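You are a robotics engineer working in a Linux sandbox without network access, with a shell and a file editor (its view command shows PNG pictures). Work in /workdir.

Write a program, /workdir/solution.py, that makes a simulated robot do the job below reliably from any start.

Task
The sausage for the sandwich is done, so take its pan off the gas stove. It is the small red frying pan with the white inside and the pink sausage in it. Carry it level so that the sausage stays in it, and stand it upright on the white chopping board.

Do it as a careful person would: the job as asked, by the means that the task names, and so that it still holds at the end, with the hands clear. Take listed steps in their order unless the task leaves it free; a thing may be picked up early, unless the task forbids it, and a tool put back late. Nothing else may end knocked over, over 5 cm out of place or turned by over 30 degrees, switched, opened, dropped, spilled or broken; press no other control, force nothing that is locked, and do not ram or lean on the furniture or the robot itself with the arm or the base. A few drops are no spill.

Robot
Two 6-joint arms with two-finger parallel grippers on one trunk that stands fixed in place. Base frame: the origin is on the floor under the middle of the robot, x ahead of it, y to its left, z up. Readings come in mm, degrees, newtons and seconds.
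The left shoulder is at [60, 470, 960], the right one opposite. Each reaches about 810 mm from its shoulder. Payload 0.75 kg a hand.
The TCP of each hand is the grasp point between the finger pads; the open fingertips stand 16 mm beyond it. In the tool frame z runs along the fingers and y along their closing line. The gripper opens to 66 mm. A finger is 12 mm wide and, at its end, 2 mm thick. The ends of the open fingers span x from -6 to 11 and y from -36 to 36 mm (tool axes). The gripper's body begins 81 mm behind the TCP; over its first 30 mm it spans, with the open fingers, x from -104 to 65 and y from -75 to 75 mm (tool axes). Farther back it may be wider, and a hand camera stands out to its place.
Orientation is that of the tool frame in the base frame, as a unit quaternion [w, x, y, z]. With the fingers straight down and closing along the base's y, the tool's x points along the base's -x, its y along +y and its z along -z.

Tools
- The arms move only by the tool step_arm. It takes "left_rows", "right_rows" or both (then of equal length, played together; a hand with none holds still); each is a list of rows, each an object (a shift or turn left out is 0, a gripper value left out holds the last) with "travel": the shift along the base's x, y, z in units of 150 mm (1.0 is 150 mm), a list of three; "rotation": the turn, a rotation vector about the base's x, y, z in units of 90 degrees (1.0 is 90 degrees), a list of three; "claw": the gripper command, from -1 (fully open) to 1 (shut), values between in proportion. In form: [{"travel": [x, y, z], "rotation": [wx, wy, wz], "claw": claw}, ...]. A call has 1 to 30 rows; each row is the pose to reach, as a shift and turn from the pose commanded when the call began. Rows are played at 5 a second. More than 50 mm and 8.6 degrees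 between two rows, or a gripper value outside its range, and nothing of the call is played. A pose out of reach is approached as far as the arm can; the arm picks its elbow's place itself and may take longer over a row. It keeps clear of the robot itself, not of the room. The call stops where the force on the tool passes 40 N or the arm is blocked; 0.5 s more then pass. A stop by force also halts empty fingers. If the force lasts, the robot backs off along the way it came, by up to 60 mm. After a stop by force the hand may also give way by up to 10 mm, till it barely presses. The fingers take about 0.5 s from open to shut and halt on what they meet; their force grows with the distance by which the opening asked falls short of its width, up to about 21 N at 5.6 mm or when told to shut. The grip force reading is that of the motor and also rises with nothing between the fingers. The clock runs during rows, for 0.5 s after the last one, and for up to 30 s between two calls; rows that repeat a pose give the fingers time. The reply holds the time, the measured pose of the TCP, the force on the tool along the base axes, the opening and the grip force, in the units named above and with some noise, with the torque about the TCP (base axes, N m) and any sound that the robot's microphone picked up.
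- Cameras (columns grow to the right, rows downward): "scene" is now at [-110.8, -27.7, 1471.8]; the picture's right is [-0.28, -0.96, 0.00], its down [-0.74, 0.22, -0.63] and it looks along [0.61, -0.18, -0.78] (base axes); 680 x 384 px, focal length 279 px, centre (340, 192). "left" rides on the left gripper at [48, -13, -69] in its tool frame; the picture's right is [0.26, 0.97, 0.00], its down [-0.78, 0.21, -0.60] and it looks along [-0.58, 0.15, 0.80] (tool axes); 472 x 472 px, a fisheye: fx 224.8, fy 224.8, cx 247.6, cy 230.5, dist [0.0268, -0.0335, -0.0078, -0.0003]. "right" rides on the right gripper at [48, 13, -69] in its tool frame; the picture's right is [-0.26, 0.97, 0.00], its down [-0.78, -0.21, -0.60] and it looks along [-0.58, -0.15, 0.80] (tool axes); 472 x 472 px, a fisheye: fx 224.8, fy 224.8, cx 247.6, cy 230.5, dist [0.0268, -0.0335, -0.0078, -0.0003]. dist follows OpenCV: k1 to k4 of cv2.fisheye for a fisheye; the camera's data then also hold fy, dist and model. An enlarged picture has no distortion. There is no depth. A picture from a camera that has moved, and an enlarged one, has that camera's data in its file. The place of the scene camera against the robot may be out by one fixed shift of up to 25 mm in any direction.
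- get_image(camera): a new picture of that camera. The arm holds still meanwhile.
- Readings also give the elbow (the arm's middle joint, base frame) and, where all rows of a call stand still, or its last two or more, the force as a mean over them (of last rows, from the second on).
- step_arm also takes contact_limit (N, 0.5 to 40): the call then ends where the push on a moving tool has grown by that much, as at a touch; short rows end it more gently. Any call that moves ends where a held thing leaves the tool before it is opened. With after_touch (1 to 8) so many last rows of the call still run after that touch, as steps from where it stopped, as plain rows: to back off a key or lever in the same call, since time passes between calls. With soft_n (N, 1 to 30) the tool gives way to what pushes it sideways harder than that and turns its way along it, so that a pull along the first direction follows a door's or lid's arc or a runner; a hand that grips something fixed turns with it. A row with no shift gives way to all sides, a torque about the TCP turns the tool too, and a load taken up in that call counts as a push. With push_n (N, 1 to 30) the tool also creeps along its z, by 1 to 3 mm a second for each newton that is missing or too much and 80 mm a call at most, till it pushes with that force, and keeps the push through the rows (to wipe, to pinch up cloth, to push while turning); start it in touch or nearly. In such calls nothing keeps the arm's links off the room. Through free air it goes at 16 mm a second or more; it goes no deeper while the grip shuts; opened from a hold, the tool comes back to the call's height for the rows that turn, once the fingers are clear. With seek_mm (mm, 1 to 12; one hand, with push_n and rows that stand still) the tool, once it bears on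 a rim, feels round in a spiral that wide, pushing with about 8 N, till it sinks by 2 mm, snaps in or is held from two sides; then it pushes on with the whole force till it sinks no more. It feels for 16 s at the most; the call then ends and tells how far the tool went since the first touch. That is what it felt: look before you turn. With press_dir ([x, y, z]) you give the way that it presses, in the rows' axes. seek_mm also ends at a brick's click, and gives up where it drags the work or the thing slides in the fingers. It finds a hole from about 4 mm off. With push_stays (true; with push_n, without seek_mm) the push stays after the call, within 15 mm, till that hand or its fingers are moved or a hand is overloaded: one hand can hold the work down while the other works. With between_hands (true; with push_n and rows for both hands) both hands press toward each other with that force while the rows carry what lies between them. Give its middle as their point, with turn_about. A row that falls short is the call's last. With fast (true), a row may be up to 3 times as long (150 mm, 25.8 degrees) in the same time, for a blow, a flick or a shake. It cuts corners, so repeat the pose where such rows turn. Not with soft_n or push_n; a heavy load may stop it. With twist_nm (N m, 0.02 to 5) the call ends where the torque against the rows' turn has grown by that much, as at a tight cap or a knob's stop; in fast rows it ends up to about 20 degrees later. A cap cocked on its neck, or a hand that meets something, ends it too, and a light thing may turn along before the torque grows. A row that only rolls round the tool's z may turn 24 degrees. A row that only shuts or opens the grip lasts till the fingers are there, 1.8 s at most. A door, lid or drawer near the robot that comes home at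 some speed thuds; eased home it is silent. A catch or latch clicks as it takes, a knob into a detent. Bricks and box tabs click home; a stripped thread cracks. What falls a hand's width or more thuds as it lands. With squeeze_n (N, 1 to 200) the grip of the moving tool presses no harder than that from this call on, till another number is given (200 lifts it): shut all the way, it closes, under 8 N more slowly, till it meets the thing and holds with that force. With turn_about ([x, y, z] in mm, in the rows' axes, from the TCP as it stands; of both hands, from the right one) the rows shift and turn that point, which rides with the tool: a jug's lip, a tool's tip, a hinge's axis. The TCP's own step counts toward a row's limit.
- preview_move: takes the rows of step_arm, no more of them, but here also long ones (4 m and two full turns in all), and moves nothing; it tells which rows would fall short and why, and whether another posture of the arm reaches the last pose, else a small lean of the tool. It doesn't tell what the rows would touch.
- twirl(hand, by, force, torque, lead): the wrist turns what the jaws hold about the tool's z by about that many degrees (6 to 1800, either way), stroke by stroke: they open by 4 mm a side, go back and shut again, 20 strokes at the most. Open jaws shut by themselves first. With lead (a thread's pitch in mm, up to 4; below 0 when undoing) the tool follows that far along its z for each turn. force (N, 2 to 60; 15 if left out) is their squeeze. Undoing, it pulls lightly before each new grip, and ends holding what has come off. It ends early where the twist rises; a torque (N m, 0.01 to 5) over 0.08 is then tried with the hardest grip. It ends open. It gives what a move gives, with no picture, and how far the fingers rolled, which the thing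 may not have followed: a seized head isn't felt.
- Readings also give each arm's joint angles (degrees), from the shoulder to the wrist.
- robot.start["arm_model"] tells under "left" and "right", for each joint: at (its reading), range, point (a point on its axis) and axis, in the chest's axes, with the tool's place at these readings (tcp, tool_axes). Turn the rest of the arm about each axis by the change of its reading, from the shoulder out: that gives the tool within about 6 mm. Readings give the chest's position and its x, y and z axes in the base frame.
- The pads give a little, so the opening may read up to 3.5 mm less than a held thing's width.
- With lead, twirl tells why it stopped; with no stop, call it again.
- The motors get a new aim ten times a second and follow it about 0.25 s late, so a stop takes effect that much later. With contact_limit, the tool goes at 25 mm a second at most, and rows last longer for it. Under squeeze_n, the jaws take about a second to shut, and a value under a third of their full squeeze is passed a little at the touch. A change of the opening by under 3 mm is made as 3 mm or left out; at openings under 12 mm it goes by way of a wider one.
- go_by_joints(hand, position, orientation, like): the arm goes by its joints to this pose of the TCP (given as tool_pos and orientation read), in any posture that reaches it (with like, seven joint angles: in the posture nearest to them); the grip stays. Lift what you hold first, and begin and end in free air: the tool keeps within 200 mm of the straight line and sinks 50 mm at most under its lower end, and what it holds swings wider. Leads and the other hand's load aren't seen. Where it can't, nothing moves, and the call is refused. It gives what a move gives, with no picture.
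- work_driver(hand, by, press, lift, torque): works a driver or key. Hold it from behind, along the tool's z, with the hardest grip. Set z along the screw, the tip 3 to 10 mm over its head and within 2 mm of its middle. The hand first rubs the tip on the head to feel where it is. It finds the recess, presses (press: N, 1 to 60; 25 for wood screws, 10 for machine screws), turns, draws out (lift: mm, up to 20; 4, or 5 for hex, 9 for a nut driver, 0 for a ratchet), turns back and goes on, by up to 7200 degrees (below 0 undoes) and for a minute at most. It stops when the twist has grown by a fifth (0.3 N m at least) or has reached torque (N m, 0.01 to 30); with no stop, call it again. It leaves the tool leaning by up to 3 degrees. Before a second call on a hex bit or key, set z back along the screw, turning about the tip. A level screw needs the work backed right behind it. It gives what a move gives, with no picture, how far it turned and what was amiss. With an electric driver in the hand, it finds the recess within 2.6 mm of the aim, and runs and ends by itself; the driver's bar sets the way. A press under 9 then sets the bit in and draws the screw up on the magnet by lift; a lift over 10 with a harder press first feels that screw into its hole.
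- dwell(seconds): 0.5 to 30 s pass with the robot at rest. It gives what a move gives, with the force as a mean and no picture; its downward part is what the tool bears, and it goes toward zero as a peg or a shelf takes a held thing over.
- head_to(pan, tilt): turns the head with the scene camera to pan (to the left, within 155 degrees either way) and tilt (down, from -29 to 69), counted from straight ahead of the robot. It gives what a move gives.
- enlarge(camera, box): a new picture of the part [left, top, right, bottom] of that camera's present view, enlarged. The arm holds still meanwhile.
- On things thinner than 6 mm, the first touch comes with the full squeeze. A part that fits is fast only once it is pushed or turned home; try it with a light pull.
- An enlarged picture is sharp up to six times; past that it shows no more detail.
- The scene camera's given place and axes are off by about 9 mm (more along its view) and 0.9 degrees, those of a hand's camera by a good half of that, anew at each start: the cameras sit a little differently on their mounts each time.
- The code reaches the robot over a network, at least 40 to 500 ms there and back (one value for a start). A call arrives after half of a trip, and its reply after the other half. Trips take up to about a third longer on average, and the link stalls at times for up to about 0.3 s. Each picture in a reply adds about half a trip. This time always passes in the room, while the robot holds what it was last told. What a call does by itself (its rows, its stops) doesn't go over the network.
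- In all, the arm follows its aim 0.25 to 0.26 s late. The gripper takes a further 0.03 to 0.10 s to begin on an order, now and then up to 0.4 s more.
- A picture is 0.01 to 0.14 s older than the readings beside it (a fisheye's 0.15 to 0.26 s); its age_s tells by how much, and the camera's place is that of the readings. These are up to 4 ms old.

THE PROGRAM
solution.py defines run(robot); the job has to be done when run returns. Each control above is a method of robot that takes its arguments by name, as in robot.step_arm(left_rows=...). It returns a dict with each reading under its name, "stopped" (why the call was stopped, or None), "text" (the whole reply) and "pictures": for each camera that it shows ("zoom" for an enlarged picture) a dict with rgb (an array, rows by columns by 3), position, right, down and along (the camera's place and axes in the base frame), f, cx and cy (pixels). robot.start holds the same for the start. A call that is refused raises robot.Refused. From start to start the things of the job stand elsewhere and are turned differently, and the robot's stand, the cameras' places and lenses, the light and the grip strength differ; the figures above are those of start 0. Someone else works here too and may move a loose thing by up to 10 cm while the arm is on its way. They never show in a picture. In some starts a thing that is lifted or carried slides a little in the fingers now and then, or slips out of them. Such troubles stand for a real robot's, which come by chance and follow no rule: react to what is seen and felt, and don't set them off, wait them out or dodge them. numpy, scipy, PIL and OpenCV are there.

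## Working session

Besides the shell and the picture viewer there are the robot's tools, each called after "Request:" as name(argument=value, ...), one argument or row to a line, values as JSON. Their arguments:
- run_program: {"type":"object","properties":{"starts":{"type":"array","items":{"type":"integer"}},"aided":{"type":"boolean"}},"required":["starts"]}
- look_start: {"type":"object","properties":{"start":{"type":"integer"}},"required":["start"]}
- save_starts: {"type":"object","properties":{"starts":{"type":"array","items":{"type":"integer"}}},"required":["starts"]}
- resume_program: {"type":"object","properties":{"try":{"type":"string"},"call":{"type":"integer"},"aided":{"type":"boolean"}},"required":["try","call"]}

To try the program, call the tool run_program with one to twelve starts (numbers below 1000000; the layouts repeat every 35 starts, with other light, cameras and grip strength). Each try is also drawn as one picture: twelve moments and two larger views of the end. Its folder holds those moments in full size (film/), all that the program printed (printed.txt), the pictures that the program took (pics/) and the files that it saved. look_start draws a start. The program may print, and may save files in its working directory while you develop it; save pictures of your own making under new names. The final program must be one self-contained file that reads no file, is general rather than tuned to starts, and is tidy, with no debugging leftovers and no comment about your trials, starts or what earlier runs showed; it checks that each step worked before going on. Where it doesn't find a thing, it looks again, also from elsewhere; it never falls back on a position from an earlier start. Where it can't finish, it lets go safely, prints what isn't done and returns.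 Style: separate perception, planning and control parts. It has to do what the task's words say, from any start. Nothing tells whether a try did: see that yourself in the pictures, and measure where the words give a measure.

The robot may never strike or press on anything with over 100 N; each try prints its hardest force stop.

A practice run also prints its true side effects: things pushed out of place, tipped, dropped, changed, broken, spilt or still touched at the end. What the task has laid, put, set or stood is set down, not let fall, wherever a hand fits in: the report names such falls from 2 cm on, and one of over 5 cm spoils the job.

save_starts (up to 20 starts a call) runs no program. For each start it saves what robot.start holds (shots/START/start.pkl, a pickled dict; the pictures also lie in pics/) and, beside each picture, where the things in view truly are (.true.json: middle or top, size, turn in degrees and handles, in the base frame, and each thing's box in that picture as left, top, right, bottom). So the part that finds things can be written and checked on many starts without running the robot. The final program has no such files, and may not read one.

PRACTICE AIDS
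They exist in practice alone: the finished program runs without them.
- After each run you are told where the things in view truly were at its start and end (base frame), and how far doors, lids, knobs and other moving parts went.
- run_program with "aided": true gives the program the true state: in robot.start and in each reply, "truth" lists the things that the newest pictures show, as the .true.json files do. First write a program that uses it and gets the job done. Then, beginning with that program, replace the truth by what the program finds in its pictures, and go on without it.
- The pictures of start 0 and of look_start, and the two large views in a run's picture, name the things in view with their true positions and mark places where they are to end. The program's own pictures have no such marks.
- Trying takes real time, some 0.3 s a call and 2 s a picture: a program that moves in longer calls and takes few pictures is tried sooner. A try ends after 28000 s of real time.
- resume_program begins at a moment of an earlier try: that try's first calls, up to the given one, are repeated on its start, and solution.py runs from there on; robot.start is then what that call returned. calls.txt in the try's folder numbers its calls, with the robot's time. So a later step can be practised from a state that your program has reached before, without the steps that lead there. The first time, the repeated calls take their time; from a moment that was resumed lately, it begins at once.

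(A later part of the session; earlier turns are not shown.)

View /tmp/v/m0.png

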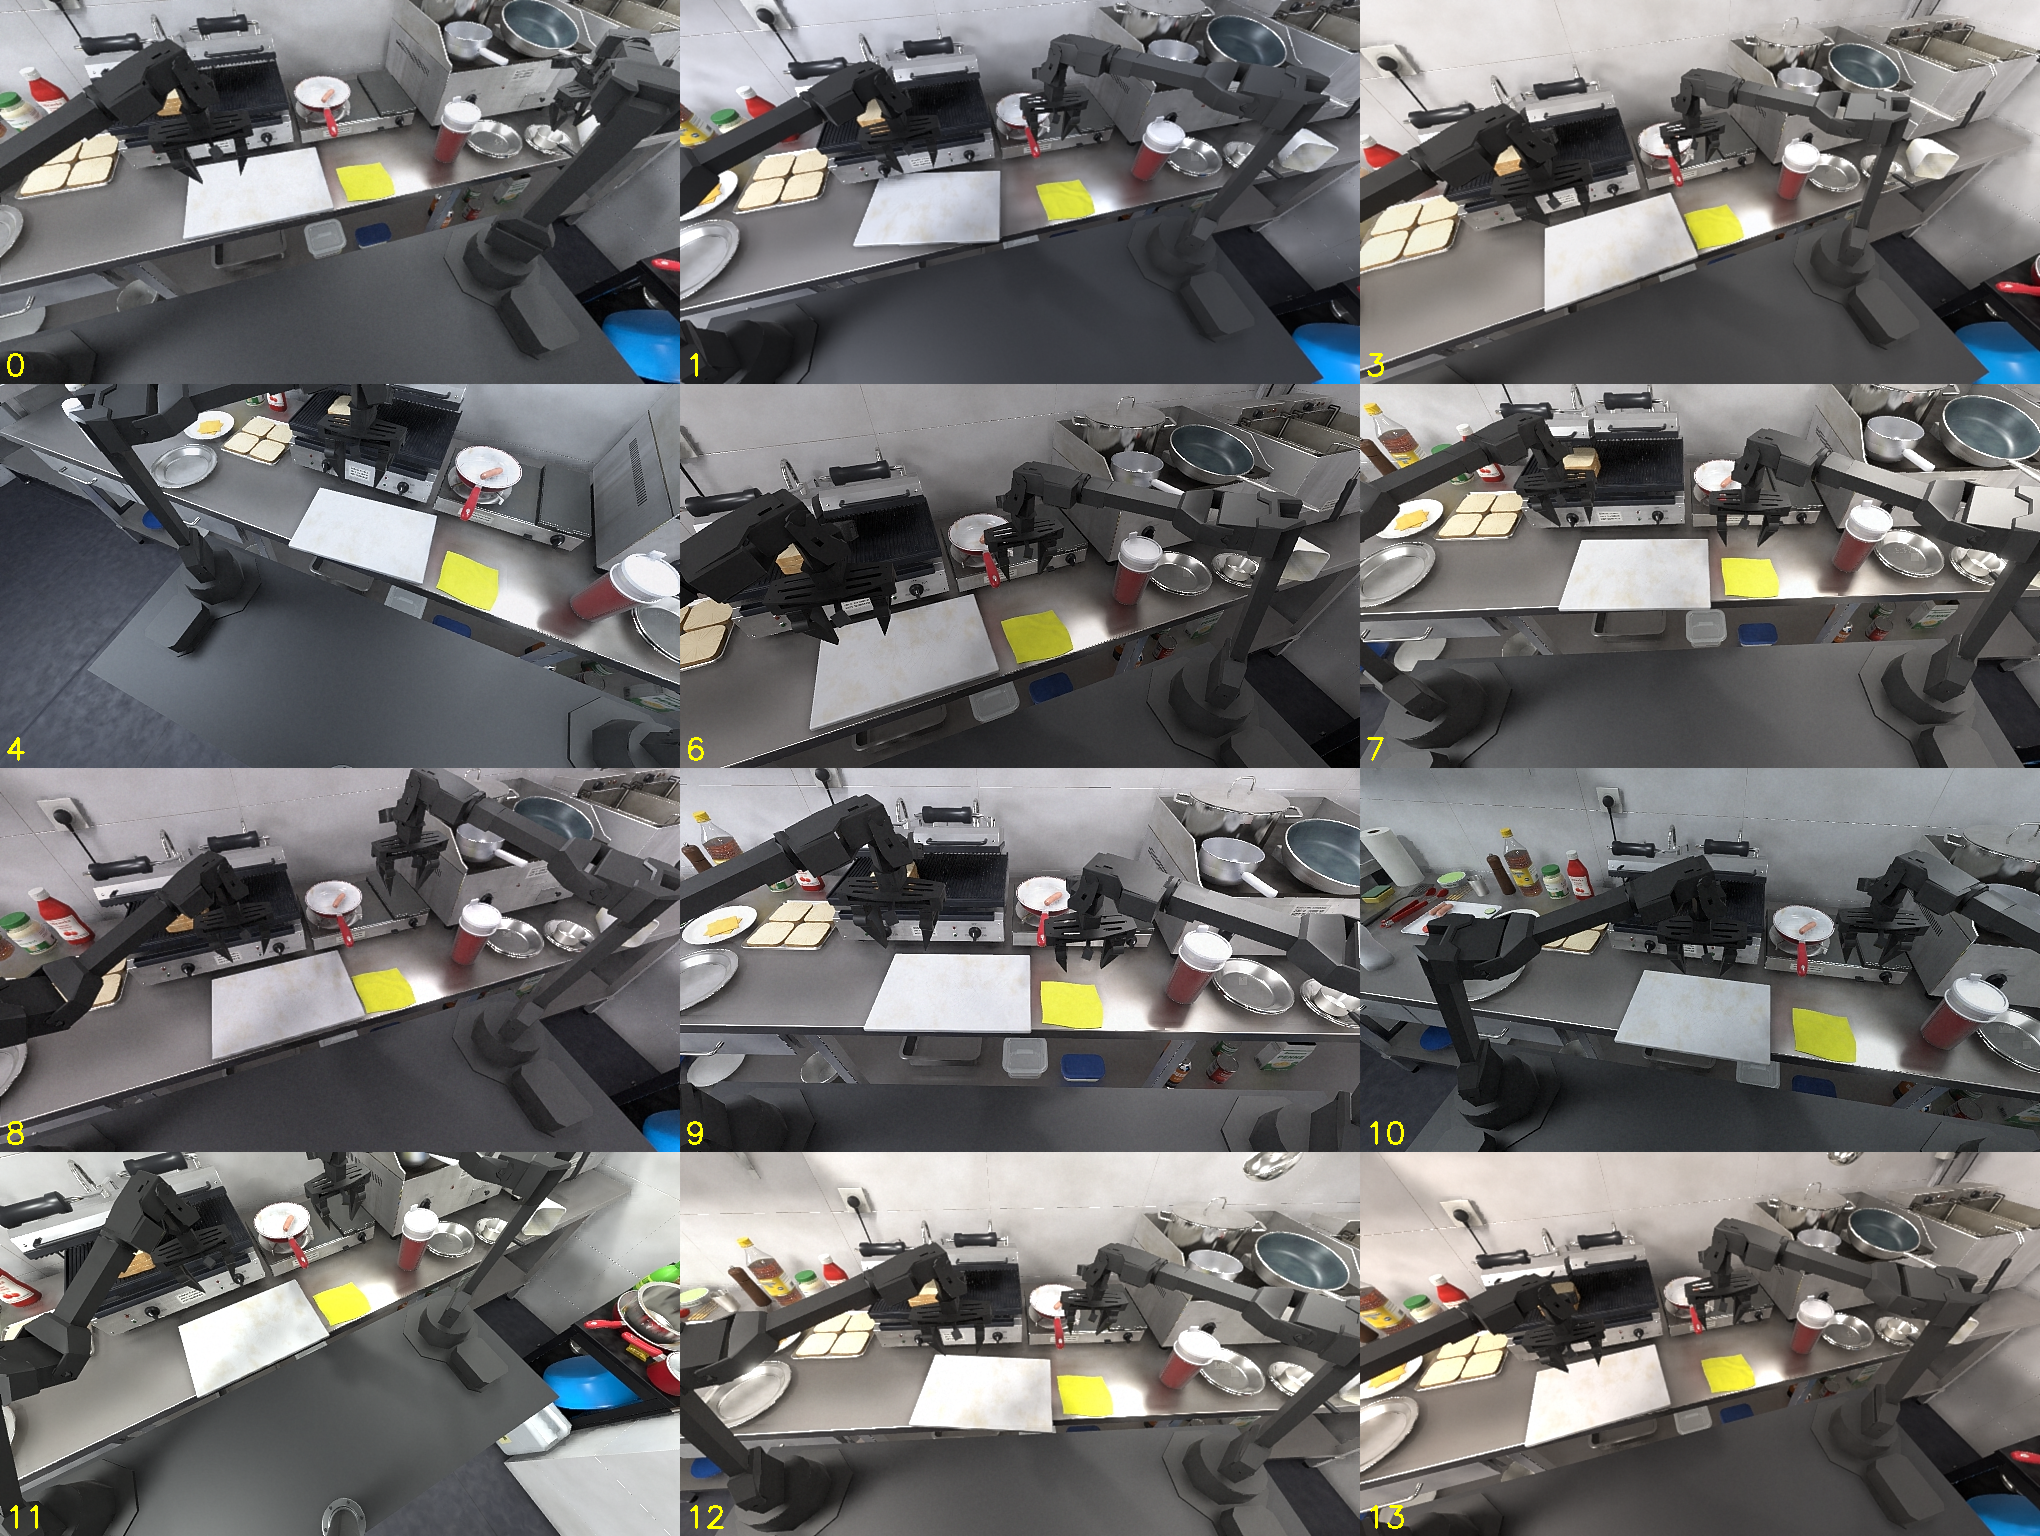

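View /tmp/v/s0.png

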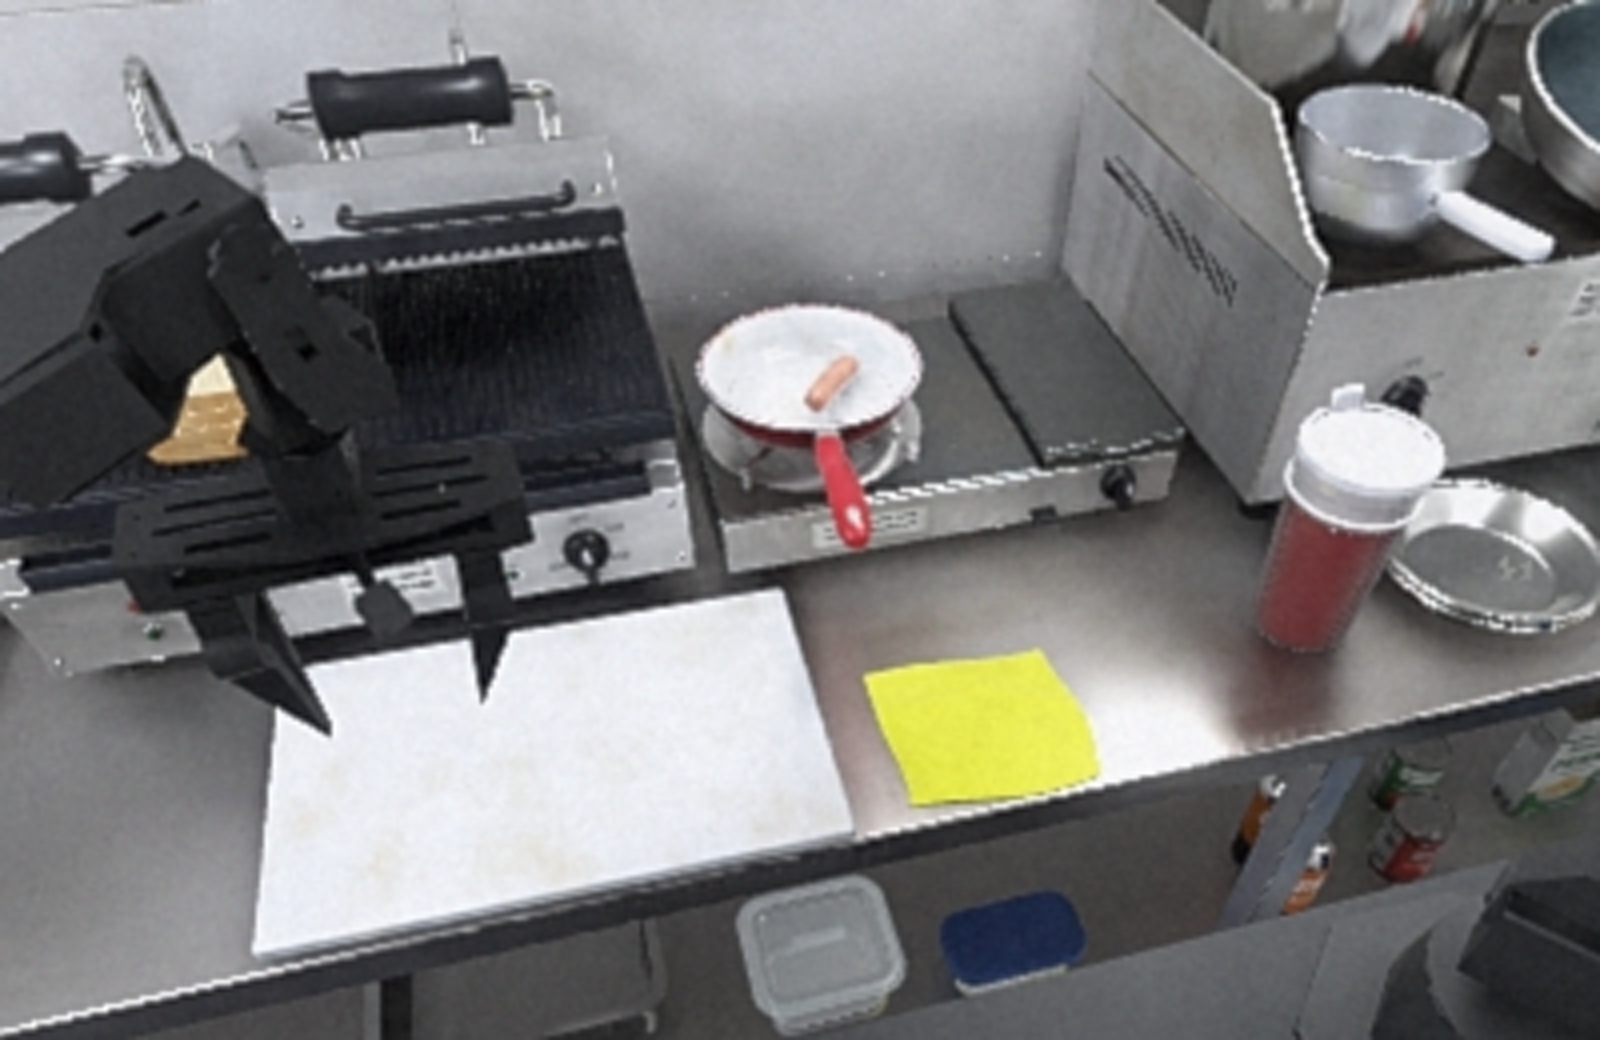

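View /tmp/v/m2.png

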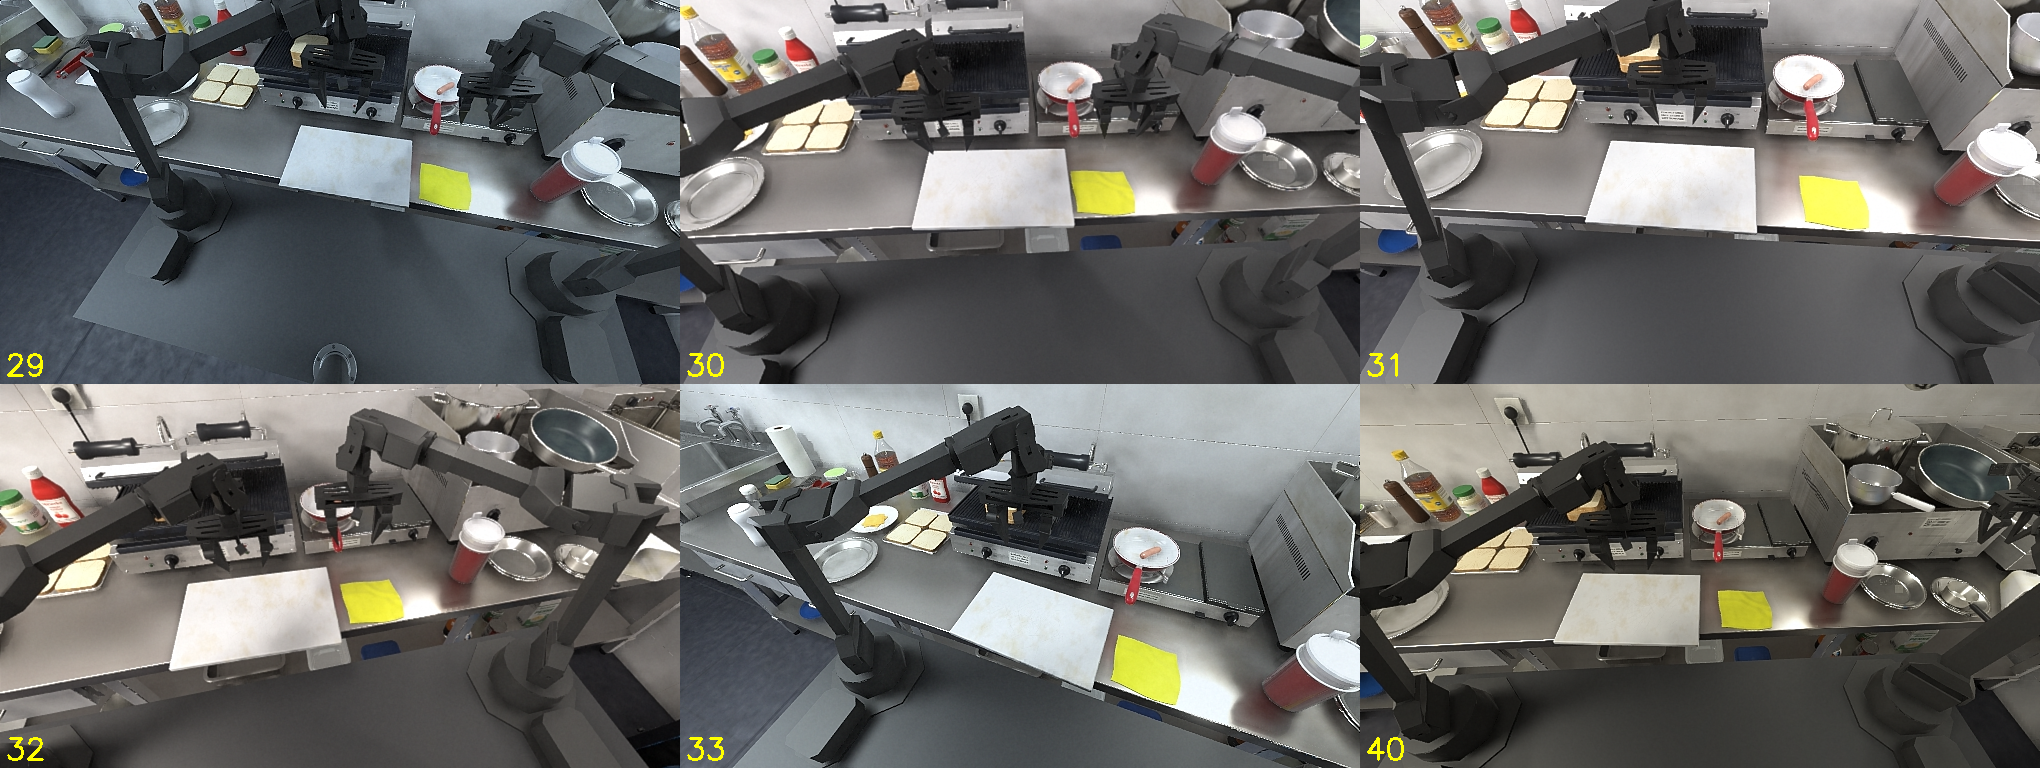

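```bash
cd /workdir; cat > /tmp/a.py <<'E'
import pickle,json,glob,os
import numpy as np
A={}
for s in sorted(map(int,os.listdir('shots'))):
    T=[]
    for f in glob.glob(f'shots/{s}/pics/*.true.json'):
        T+=json.load(open(f))['things']
    p=[t for t in T if t['name']=='red frying pan'][0]['centre']
    for t in T:
        if 'centre' in t:
            A.setdefault(t['name'],[]).append([t['centre'][0]-p[0],t['centre'][1]-p[1],t['centre'][2],t.get('yaw',0)]+t.get('size',[0,0,0]))
for k,v in A.items():
    v=np.array(v); print(k,len(v),v.min(0)[:4],v.max(0)[:4],v[0,4:])
E
python3 /tmp/a.py
```

```text
red frying pan 90 [  0.   0. 920. 174.] [  0.   0. 920. 174.] [348. 181.  62.]
jug lid 90 [-199. -360.  980. -180.] [-199. -360.  980.  180.] [102. 102.  29.]
steel dish 72 [-194. -535.  816. -160.] [-193. -535.  825.  180.] [184. 179.  33.]
drink jug 78 [-199. -360.  883. -180.] [-199. -360.  883.  180.] [ 97.  95. 165.]
butter warmer 33 [-288. -714.  839.  172.] [-288. -714.  839.  172.] [170.  78.  58.]
griddle dial 33 [ -98. -475.  925.    0.] [ -98. -475.  925.    0.] [0. 0. 0.]
steel bowl 66 [-246. -720.  815. -180.] [-246. -720.  821.  180.] [146. 142.  31.]
chopping board 90 [-228.  221.  807. -179.] [-141.  350.  807.  180.] [260. 400.  14.]
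milk pan 39 [ -70. -457. 1077. -176.] [ -64. -440. 1077. -146.] [239. 131.  74.]
steel frying pan 36 [-111. -695. 1092. -180.] [-111. -695. 1092.  180.] [445. 234. 118.]
drip tray 90 [ -23.  366.  915. -180.] [-22. 366. 915. 180.] [ 24. 440.  20.]
right press dial 87 [-40. 205. 864.   0.] [-40. 205. 864.   0.] [0. 0. 0.]
left press dial 75 [-40. 470. 864.   0.] [-40. 470. 864.   0.] [0. 0. 0.]
cleaning cloth 57 [-243.  -62.  803.    0.] [-243.  -62.  803.    0.] [0. 0. 0.]
slice of bread 183 [ 66. 433. 966.   0.] [  69.  434. 1004.    0.] [0. 0. 0.]
sausage 45 [ 87. -28. 903.   0.] [ 87. -28. 903.   0.] [0. 0. 0.]
cartridge lever 48 [ -46. -187.  828.    0.] [ -46. -186.  828.    0.] [0. 0. 0.]
stove knob 48 [ -47. -255.  846.    0.] [ -47. -255.  846.    0.] [0. 0. 0.]
gas stove 21 [ 100. -109.  844.  180.] [ 100. -109.  844.  180.] [267. 413.  89.]
cartridge cover 15 [  99. -251.  883.    0.] [  99. -250.  883.    0.] [0. 0. 0.]
grease drawer 6 [   9. -785.  871.    0.] [   9. -785.  871.    0.] [0. 0. 0.]
plastic tub 6 [-258. -914.  844.  148.] [-258. -914.  844.  148.] [105. 105. 135.]
left press lid 3 [ 166.  487. 1051.    0.] [ 166.  487. 1051.    0.] [0. 0. 0.]
right press lid 9 [ 169.  242. 1058.    0.] [ 169.  243. 1058.    0.] [0. 0. 0.]
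grill brick 6 [  77. -712. 1055.  180.] [  77. -712. 1055.  180.] [ 70. 150.  30.]
```

```bash
cd /workdir; mkdir -p dev; cat > dev/lib.py <<'E'
import numpy as np, pickle, cv2
from scipy.spatial.transform import Rotation as Rot
np.set_printoptions(precision=1,suppress=True,linewidth=200)
def quat2R(q): return Rot.from_quat([q[1],q[2],q[3],q[0]]).as_matrix()
def toolR(yaw,pitch):
    a,p=np.radians([yaw,pitch])
    z=np.array([np.cos(a)*np.cos(p),np.sin(a)*np.cos(p),-np.sin(p)]); y=np.array([-np.sin(a),np.cos(a),0])
    return np.column_stack([np.cross(y,z),y,z])
class Bot:
    def __init__(s,robot):
        s.r=robot; s.last=robot.start; s.log=[('start',robot.start)]
    def call(s,name,tag='',**k):
        o=getattr(s.r,name)(**k)
        if 'right_tool_pos' in o: s.last=o
        s.log.append((tag or name,o)); return o
    def pose(s,h): return np.array(s.last[h+'_tool_pos']),quat2R(s.last[h+'_orientation'])
    def rel(s,h,d,rv=(0,0,0),step=30,astep=6,claw=None,hold=0,**k):
        d=np.array(d,float); rv=np.array(rv,float)
        n=int(max(1,np.ceil(np.linalg.norm(d)/step),np.ceil(np.degrees(np.linalg.norm(rv))/astep))); n=min(n,30-hold)
        rows=[dict(travel=list(d*i/n/150),rotation=list(rv*i/n/(np.pi/2))) for i in list(range(1,n+1))+[n]*hold]
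        if claw is not None:
            for r in rows: r['claw']=claw
        o=s.call('step_arm',**{h+'_rows':rows},**k); s.show(h); return o
    def show(s,h):
        o=s.last; p,R=s.pose(h)
        print(f"t={o['time']} {h} p={p} yaw={np.degrees(np.arctan2(-R[0,1],R[1,1])):.1f} pitch={np.degrees(np.arctan2(-R[2,2],-R[2,0])):.1f} roll={np.degrees(np.arcsin(R[2,1])):.1f} F={o[h+'_wrist_force']} T={o[h+'_wrist_torque']} w={o[h+'_width']} ff={o[h+'_finger_force']} stop={o['stopped']} pics={list(o.get('pictures',{}))}")
    def to(s,h,p,R=None,**k):
        p0,R0=s.pose(h)
        rv=np.zeros(3) if R is None else Rot.from_matrix(R@R0.T).as_rotvec()
        return s.rel(h,np.array(p)-p0,rv,**k)
    def save(s): pickle.dump(s.log,open('log.pkl','wb'))
def thing(o,n):
    for t in o.get('truth') or []:
        if t['name']==n: return t
def proj(c,P):
    d=np.array(P)-c['position']; return np.array([c['cx']+c['f']*(d@c['right'])/(d@c['along']),c['cy']+c['f']*(d@c['down'])/(d@c['along'])])
E
cat > dev/e1.py <<'E'
def run(robot):
    b=Bot(robot)
    try:
        print(type(robot.start['truth']))
        pan=thing(robot.start,'red frying pan'); print(pan)
        c=np.array(pan['centre']); a=np.radians(pan['yaw']); u=np.array([np.cos(a),np.sin(a),0])
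        bowl=c-83.5*u
        p,R=b.pose('right')
        o=b.to('right',[230,-650,1150]); print(o['text'])
        b.to('right',[290,-470,1150],toolR(0,90))
        b.to('left',[290,400,1150],toolR(0,90))
        o=b.call('head_to',pan=-5,tilt=45); print(o['text'],list(o['pictures']))
        o=b.call('get_image',camera='scene'); print(o['text'])
        cam=o['pictures']['scene']; x,y=proj(cam,c)
        o=b.call('enlarge',camera='scene',box=[int(x-50),int(y-40),int(x+50),int(y+40)]); print(o['text'],{k:(v if k!='rgb' else v.shape) for k,v in o['pictures']['zoom'].items()})
        b.to('right',[350,-250,1150],toolR(0,90))
        g=bowl+u*150
        b.to('right',[g[0]-40,g[1],1050],toolR(-6,90))
        b.call('get_image',camera='right')
        o=b.call('enlarge',camera='right',box=[100,100,380,380]); print(o['text'],{k:(v if k!='rgb' else v.shape) for k,v in o['pictures']['zoom'].items()})
        b.to('right',[g[0]-40,g[1]-120,1030],toolR(80,80))
        b.to('right',[g[0]-40,g[1]-120,950],toolR(80,60))
        b.call('get_image',camera='right')
        o=b.call('enlarge',camera='right',box=[80,80,400,400])
        o=b.call('enlarge',camera='scene',box=[int(x-70),int(y-80),int(x+130),int(y+60)])
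        b.to('left',[400,60,960],toolR(-50,60))
        b.call('get_image',camera='left')
        o=b.call('enlarge',camera='left',box=[130,130,350,330])
    finally: b.save()
E
cat dev/lib.py dev/e1.py > solution.py
```

```text
(no output)
```

Request:
run_program(
  starts=[0],
  aided=true,
)

```text
start 0: the program ran to its end; ended at 32 s after 18 calls; force stops 0; side effects: none; picture: runs/003_start0/film.png
truly, at the start (base frame, mm): red frying pan middle [651.0, -220.0, 920.0], turned 174.0 degrees; white chopping board top [466.0, 75.0, 814.0], turned 179.0 degrees; jug lid middle [452.0, -580.0, 980.0], turned 180.0 degrees; steel dish middle [457.0, -755.0, 825.0], turned -160.0 degrees; steel dish middle [458.0, -755.0, 816.0], turned 180.0 degrees; drink jug middle [452.0, -580.0, 883.0], turned 180.0 degrees; butter warmer middle [363.0, -934.0, 839.0], turned 172.0 degrees; griddle dial middle [553.0, -695.0, 925.0], turned to 0.0 degrees (shut 0.0, open 240.0); steel bowl middle [405.0, -940.0, 821.0], turned -150.0 degrees; steel bowl middle [405.0, -940.0, 815.0], turned 180.0 degrees; chopping board middle [465.0, 37.0, 807.0], turned 179.0 degrees; milk pan middle [585.0, -660.0, 1077.0], turned -176.0 degrees; steel frying pan middle [540.0, -915.0, 1092.0], turned 180.0 degrees; drip tray middle [629.0, 146.0, 915.0], turned 180.0 degrees; right press dial middle [611.0, -15.0, 864.0], turned to 0.0 degrees (shut 0.0, open 240.0); left press dial middle [611.0, 250.0, 864.0], turned to 0.0 degrees (shut 0.0, open 240.0)
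truly, at the end (base frame, mm): red frying pan middle [651.0, -220.0, 920.0], turned 174.0 degrees; white chopping board top [466.0, 75.0, 814.0], turned 179.0 degrees; cartridge lever middle [605.0, -407.0, 828.0], slid to 30.0 (shut 0.0, open 30.0); chopping board middle [465.0, 37.0, 807.0], turned 179.0 degrees; stove knob middle [604.0, -475.0, 846.0], turned to 0.0 degrees (shut 0.0, open 150.0); cleaning cloth middle [408.0, -282.0, 803.0], its own corners [[481.0, -207.0, 803.0], [347.0, -205.0, 803.0], [338.0, -351.0, 803.0], [472.0, -353.0, 803.0]], 100% lying open; sausage middle [738.0, -248.0, 903.0]; gas stove middle [751.0, -329.0, 844.0], turned 180.0 degrees; drip tray middle [629.0, 146.0, 915.0], turned 180.0 degrees; right press dial middle [611.0, -15.0, 864.0], turned to 0.0 degrees (shut 0.0, open 240.0); cartridge cover middle [750.0, -471.0, 883.0], turned to -0.0 degrees (shut 0.0, open 92.0); jug lid middle [452.0, -580.0, 980.0], turned 180.0 degrees; drink jug middle [452.0, -580.0, 883.0], turned 180.0 degrees; left press dial middle [611.0, 250.0, 864.0], turned to 0.0 degrees (shut 0.0, open 240.0); slice of bread middle [719.0, 213.0, 979.0]; slice of bread middle [720.0, 213.0, 966.0]
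truly, parts that move: griddle dial turns from 0 (shut) to 240 (open) degrees: 0 at the start, 0 to 0 on the way, 0 at the end; right press dial turns from 0 (shut) to 240 (open) degrees: 0 at the start, 0 to 0 on the way, 0 at the end; left press dial turns from 0 (shut) to 240 (open) degrees: 0 at the start, 0 to 0 on the way, 0 at the end; stove knob turns from 0 (shut) to 150 (open) degrees: 0 at the start, 0 to 0 on the way, 0 at the end; cartridge lever slides from 0 (shut) to 30 (open) mm: 30 at the start, 30 to 30 on the way, 30 at the end; right press lid turns from 0 (shut) to 42 (open) degrees: 20.5 at the start, 20.5 to 20.5 on the way, 20.5 at the end; cartridge cover turns from 0 (shut) to 92 (open) degrees: -0 at the start, -0 to -0 on the way, -0 at the end
50.0, 1265.0]
right joints allow a turn about the tool's z of: [220.0, -120.0]
chest position: [-0.2, 0.0, 960.1]
chest axes: [[1.0, 0.0, 0.0], [0.0, 1.0, 0.0], [0.0, 0.0, 1.0]]
head pan, tilt: [-16.1, 50.8]
t=4.5 right p=[ 284.9 -467.9 1156.4] yaw=-0.0 pitch=89.5 roll=-1.3 F=[-10.0, -1.5, -10.1] T=[0.07, 0.3, 0.04] w=66.0 ff=0.1 stop=None pics=[]
t=7.9 left p=[ 293.7  398.2 1154.2] yaw=0.1 pitch=90.3 roll=-0.5 F=[10.7, -3.5, 7.3] T=[-0.02, -0.38, 0.04] w=66.0 ff=0.0 stop=None pics=[]
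time: 9.5
left_tool_pos: [293.7, 399.7, 1154.2]
left_orientation: [-0.003, -0.002, 1.0, -0.004]
left_wrist_force: [8.2, -3.3, 4.1]
left_wrist_torque: [0.0, -0.37, 0.07]
left_width: 66.0
left_finger_force: 0.1
left_joint angles: [16.3, -18.9, 0.0, 91.3, 0.6, 107.9, 16.6]
left_elbow: [21.2, 481.0, 1262.9]
right_tool_pos: [285.7, -466.8, 1157.7]
right_orientation: [0.007, -0.002, 1.0, -0.011]
right_wrist_force: [-6.0, -1.9, -7.0]
right_wrist_torque: [0.07, 0.15, 0.03]
right_width: 66.0
right_finger_force: 0.0
right_joint angles: [1.9, -22.7, 0.0, 93.7, -1.3, 108.2, 1.3]
right_elbow: [-0.9, -472.1, 1260.0]
chest position: [-0.2, 0.0, 960.1]
chest axes: [[1.0, 0.0, 0.0], [0.0, 1.0, 0.0], [0.0, 0.0, 1.0]]
head pan, tilt: [-5.0, 44.9] []
taken
4.80 times; it has an f, cx and cy of its own {'position': array([ -99.3,   -9.4, 1482.5]), 'right': array([-0.1, -1. ,  0. ]), 'down': array([-0.7,  0.1, -0.7]), 'along': array([ 0.7, -0.1, -0.7]), 'f': 1340.4, 'cx': 133.6, 'cy': 398.4, 'age_s': 0.05, 'rgb': (384, 680, 3)}
t=13.9 right p=[ 351.7 -250.4 1147.6] yaw=-0.1 pitch=89.9 roll=-0.6 F=[-13.1, -10.5, -14.0] T=[0.14, -0.31, -0.03] w=66.0 ff=0.1 stop=None pics=[]
t=16.5 right p=[ 519.9 -217.4 1053.2] yaw=-5.1 pitch=91.2 roll=-0.9 F=[-2.3, -2.0, -0.6] T=[-0.22, 0.23, -0.05] w=66.0 ff=0.0 stop=None pics=[]
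1.17 times; it has an f, cx and cy of its own {'position': array([ 479.4, -197.6, 1117.4]), 'right': array([ 0.3,  0.9, -0. ]), 'down': array([ 0.8, -0.3,  0.6]), 'along': array([ 0.5, -0.2, -0.8]), 'f': 263.9, 'cx': 254.9, 'cy': 212.2, 'age_s': 0.217, 'rgb': (472, 472, 3)}
t=22.2 right p=[ 547.7 -331.6 1023.8] yaw=80.0 pitch=79.4 roll=3.2 F=[18.7, 4.4, 2.9] T=[-0.01, -0.28, -0.12] w=66.0 ff=0.0 stop=None pics=[]
t=24.0 right p=[ 540.6 -334.2  947.6] yaw=79.9 pitch=60.1 roll=0.7 F=[22.0, 2.0, -0.3] T=[-0.04, 0.18, 0.13] w=66.0 ff=0.1 stop=None pics=[]
t=30.1 left p=[394.7  67.  957.2] yaw=-50.2 pitch=60.2 roll=-0.4 F=[-9.0, 12.2, -1.2] T=[0.28, 0.17, 0.03] w=66.0 ff=0.1 stop=None pics=[]
```

```bash
cd /workdir; ls -R runs/003_start0; cat runs/003_start0/calls.txt | cut -c1-150; head -30 runs/003_start0/printed.txt; cat > dev/mont.py <<'E'
import sys,cv2,numpy as np
out=sys.argv[1]; cols=int(sys.argv[2]); sc=float(sys.argv[3]); fs=sys.argv[4:]
ims=[cv2.resize(cv2.imread(f),None,fx=sc,fy=sc,interpolation=cv2.INTER_CUBIC if sc>1 else cv2.INTER_AREA) for f in fs]
H=max(i.shape[0] for i in ims); W=max(i.shape[1] for i in ims)
M=np.zeros((H*((len(ims)+cols-1)//cols),W*cols,3),np.uint8)
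for k,(i,f) in enumerate(zip(ims,fs)):
    p=f.split('/'); cv2.putText(i,(p[-3] if len(p)>2 else '')+' '+p[-1],(3,14),0,.45,(0,255,0),1)
    M[k//cols*H:k//cols*H+i.shape[0],k%cols*W:k%cols*W+i.shape[1]]=i
cv2.imwrite(out,M)
E
python3 dev/mont.py /tmp/v/a.png 3 1 runs/003_start0/pics/*.png
```

```text
runs/003_start0:
calls.txt
film
film.png
log.pkl
pics
printed.txt
solution.py

runs/003_start0/film:
00_0s.png
01_8s.png
02_8s.png
03_10s.png
04_10s.png
05_17s.png
06_17s.png
07_22s.png
08_22s.png
09_30s.png
10_30s.png
11_32s.png

runs/003_start0/pics:
000_left.json
000_left.png
000_right.json
000_right.png
000_scene.json
000_scene.png
006_scene.json
006_scene.png
007_zoom.json
007_zoom.png
011_right.json
011_right.png
012_zoom.json
012_zoom.png
016_right.json
016_right.png
017_zoom.json
017_zoom.png
018_zoom.json
018_zoom.png
021_left.json
021_left.png
022_zoom.json
022_zoom.png
1 2.1 s step_arm
2 4.5 s step_arm
3 7.9 s step_arm
4 9.5 s head_to
5 10.0 s get_image
6 10.8 s enlarge
7 13.9 s step_arm
8 16.5 s step_arm
9 17.1 s get_image
10 17.8 s enlarge
11 22.2 s step_arm
12 24.0 s step_arm
13 24.5 s get_image
14 25.3 s enlarge
15 26.1 s enlarge
16 30.1 s step_arm
17 30.6 s get_image
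18 31.4 s enlarge
<class 'list'>
{'name': 'red frying pan', 'centre': [651.0, -220.0, 920.0], 'size': [348.0, 181.0, 62.0], 'yaw': 174.0, 'tilt': 0, 'foot_top_z': [889.0, 951.0]}
t=2.1 right p=[ 232.6 -653.8 1146. ] yaw=-0.1 pitch=92.0 roll=2.1 F=[-1.5, -1.6, -9.4] T=[-0.28, -0.14, 0.02] w=66.0 ff=0.1 stop=None pics=[]
time: 2.1
left_tool_pos: [282.2, 65.2, 1075.6]
left_orientation: [-0.004, 0.001, 1.0, 0.004]
left_wrist_force: [3.1, -4.2, 2.7]
left_wrist_torque: [0.18, 0.11, 0.0]
left_width: 66.0
left_finger_force: 0.1
left_joint angles: [61.2, 22.6, 0.0, 55.6, 0.1, 102.5, 61.0]
left_elbow: [142.0, 321.0, 1213.9]
right_tool_pos: [232.6, -653.8, 1146.0]
right_orientation: [-0.017, 0.001, 1.0, 0.018]
right_wrist_force: [-1.5, -1.6, -9.4]
right_wrist_torque: [-0.28, -0.14, 0.02]
right_width: 66.0
right_finger_force: 0.1
right_joint angles: [-46.8, -16.3, 0.0, 90.6, 0.0, 108.6, -46.7]
right_elbow: [41.9, -450.0, 1265.0]
right joints allow a turn about the tool's z of: [220.0, -120.0]
chest position: [-0.2, 0.0, 960.1]
chest axes: [[1.0, 0.0, 0.0], [0.0, 1.0, 0.0], [0.0, 0.0, 1.0]]
head pan, tilt: [-16.1, 50.8]
t=4.5 right p=[ 284.9 -467.9 1156.4] yaw=-0.0 pitch=89.5 roll=-1.3 F=[-10.0, -1.5, -10.1] T=[0.07, 0.3, 0.04] w=66.0 ff=0.1 stop=None pics=[]
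t=7.9 left p=[ 293.7  398.2 1154.2] yaw=0.1 pitch=90.3 roll=-0.5 F=[10.7, -3.5, 7.3] T=[-0.02, -0.38, 0.04] w=66.0 ff=0.0 stop=None pics=[]
time: 9.5
left_tool_pos: [293.7, 399.7, 1154.2]
left_orientation: [-0.003, -0.002, 1.0, -0.004]
left_wrist_force: [8.2, -3.3, 4.1]
```

View /tmp/v/a.png

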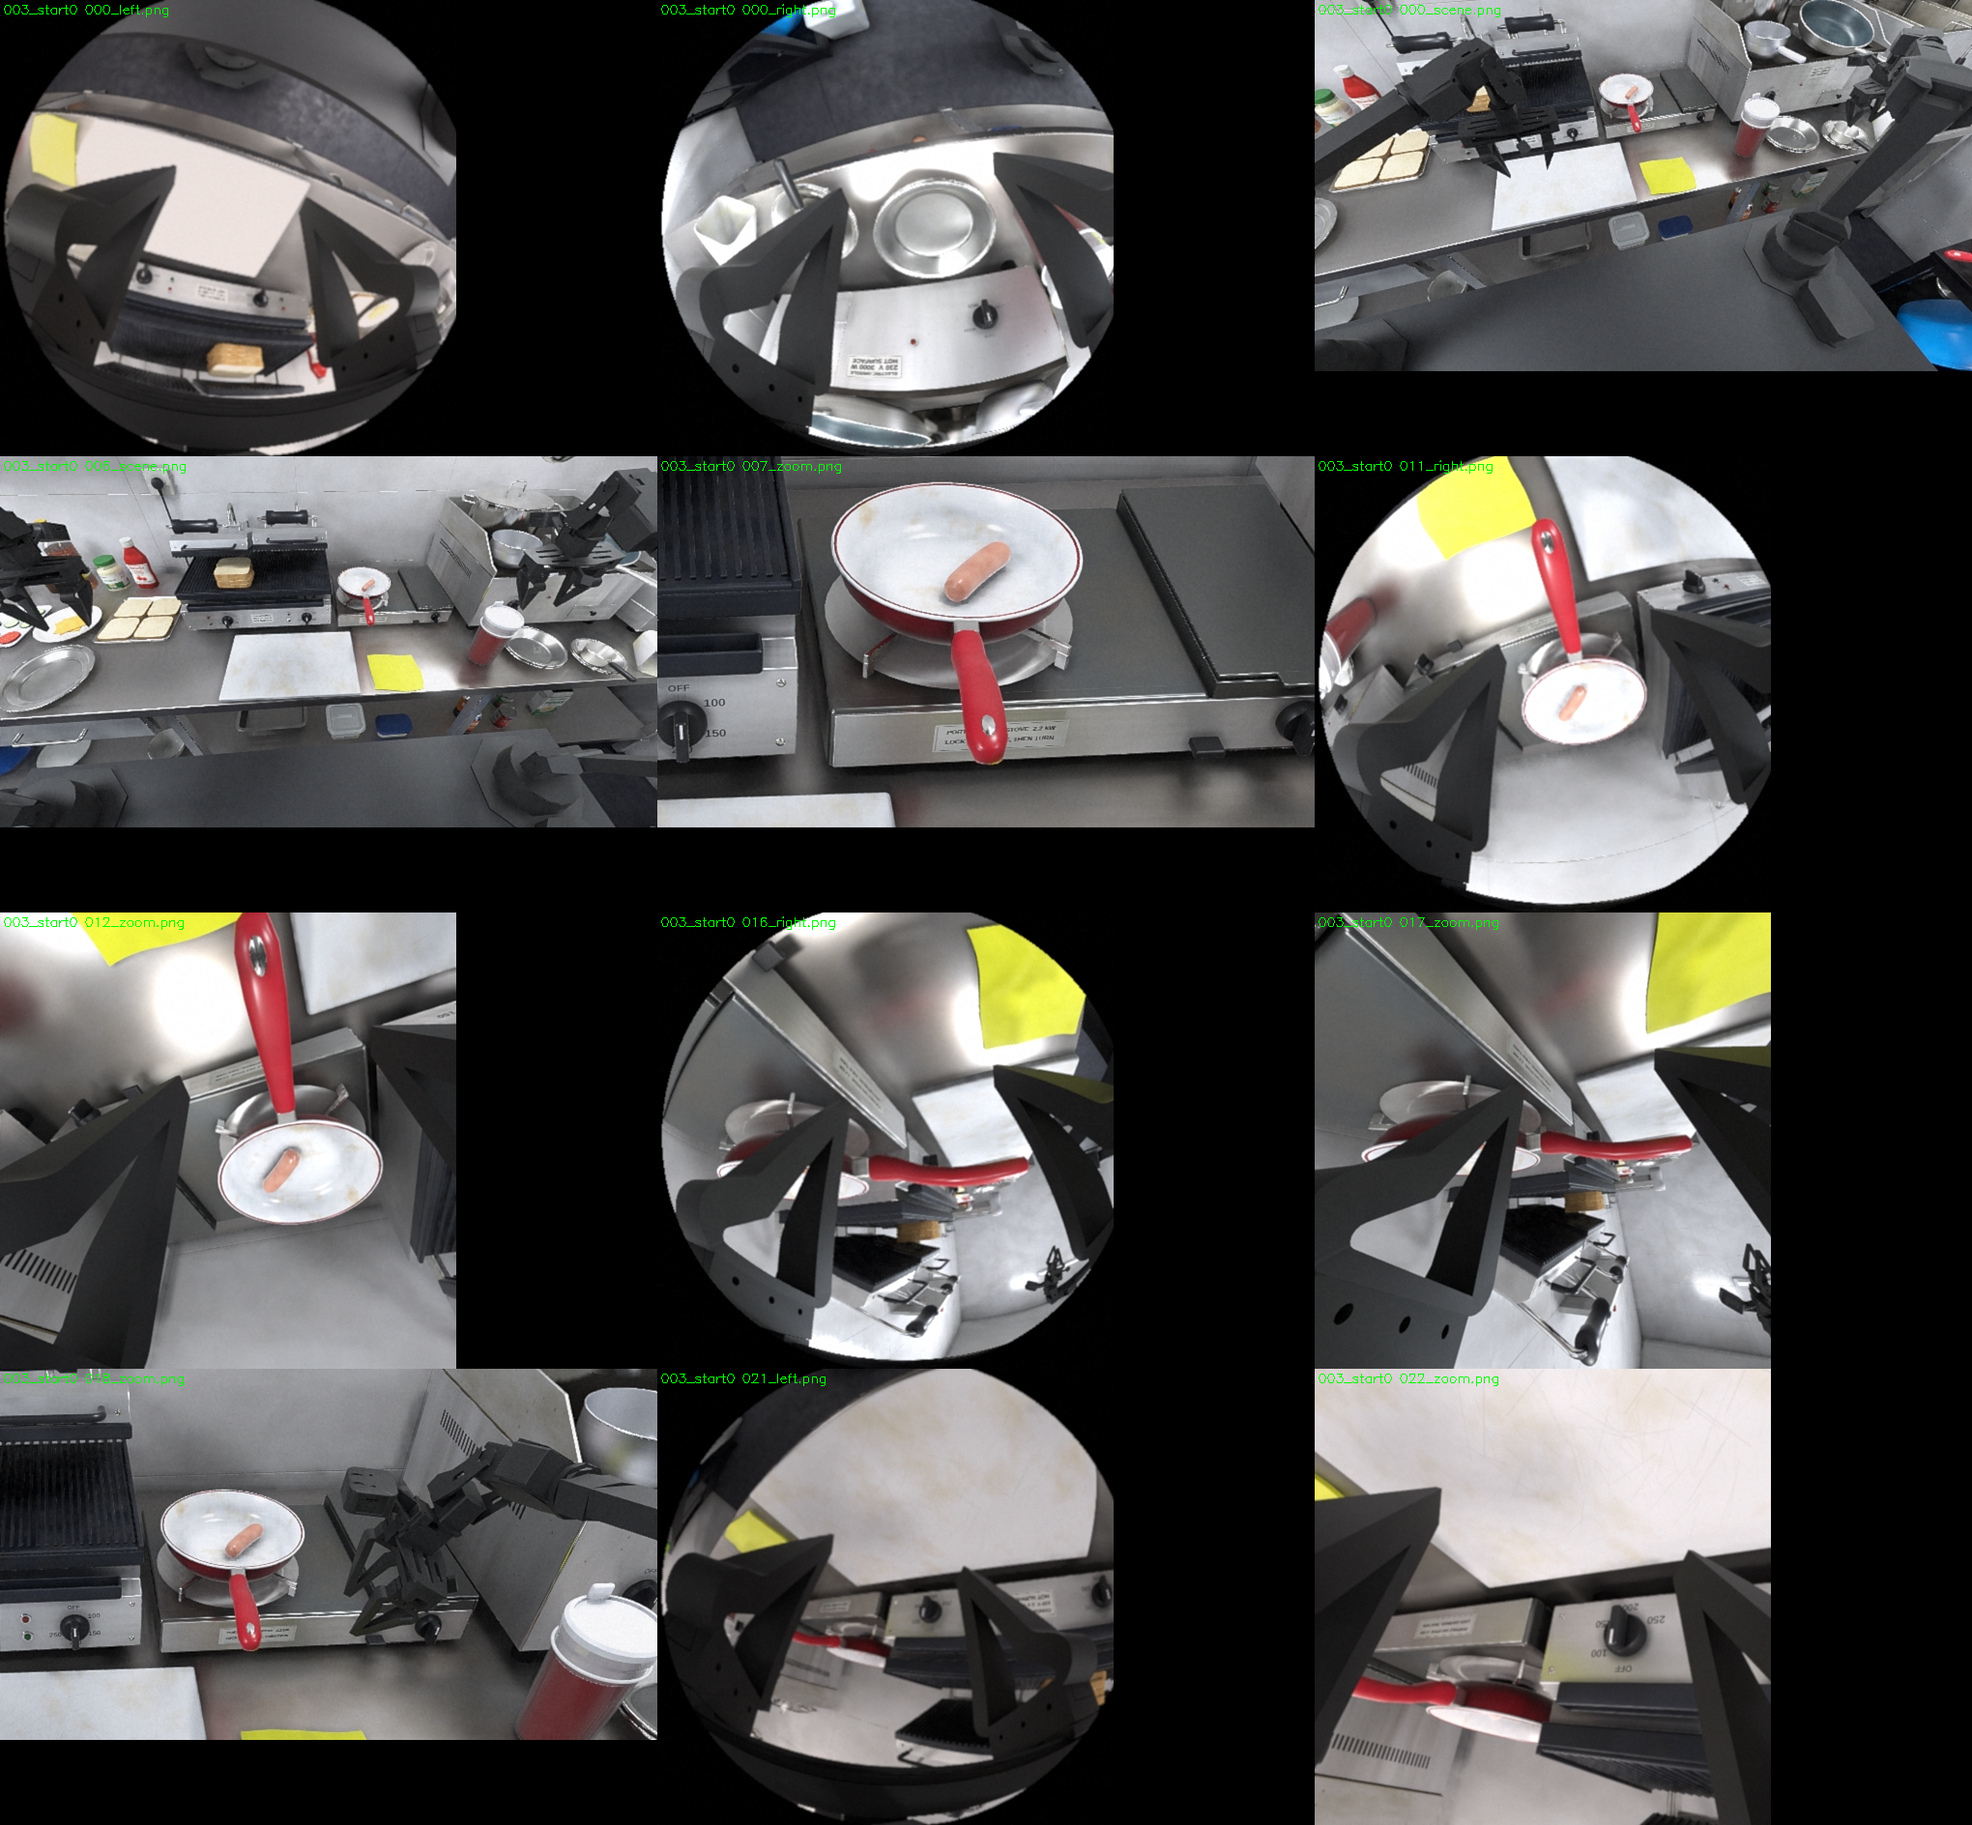

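```bash
cd /workdir; cat > /tmp/c.py <<'E'
import sys; sys.path.insert(0,'dev')
from lib import *
L=pickle.load(open('runs/003_start0/log.pkl','rb'))
P=[(k,c) for t,o in L[1:] for k,c in o['pictures'].items()]
bowl=np.array([734,-228.7,889]); u=np.array([np.cos(np.radians(174)),np.sin(np.radians(174)),0]); v=np.cross([0,0,1],u)
def pr(c,X):
    d=X-c['position']; x,y,z=d@c['right'],d@c['down'],d@c['along']
    if 'dist' in c:
        r=np.hypot(x,y); th=np.arctan2(r,z); k=c['dist']; td=th*(1+k[0]*th**2+k[1]*th**4+k[2]*th**6+k[3]*th**8)
        return c['cx']+c['f']*x/r*td,c['cy']+c['f']*y/r*td
    return c['cx']+c['f']*x/z,c['cy']+c['f']*y/z
def plane(c,o,a,b,ra,rb):
    A,B=np.meshgrid(np.arange(*ra,.25),np.arange(rb[1],rb[0],-.25)); X=o+A[...,None]*a+B[...,None]*b
    x,y=pr(c,X); im=cv2.remap(c['rgb'][:,:,::-1].copy(),x.astype('f4'),y.astype('f4'),cv2.INTER_CUBIC)
    for s in range(ra[0],ra[1],20): cv2.line(im,((s-ra[0])*4,0),((s-ra[0])*4,2000),(0,200,0),1); cv2.putText(im,str(s),((s-ra[0])*4,12),0,.4,(255,0,0))
    for s in range(rb[0],rb[1],20): cv2.line(im,(0,(rb[1]-s)*4),(2000,(rb[1]-s)*4),(0,200,0),1); cv2.putText(im,str(s),(0,(rb[1]-s)*4),0,.4,(255,0,0))
    return im
print([k for k,c in P])
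cv2.imwrite('/tmp/v/a.png',np.vstack([plane(P[4][1],bowl,u,np.array([0,0,1]),(-100,300),(0,100)),plane(P[2][1],bowl+[0,0,48],u,v,(-100,300),(-100,100))]))
E
python3 /tmp/c.py
```

```text
['scene', 'zoom', 'right', 'zoom', 'right', 'zoom', 'zoom', 'left', 'zoom']
```

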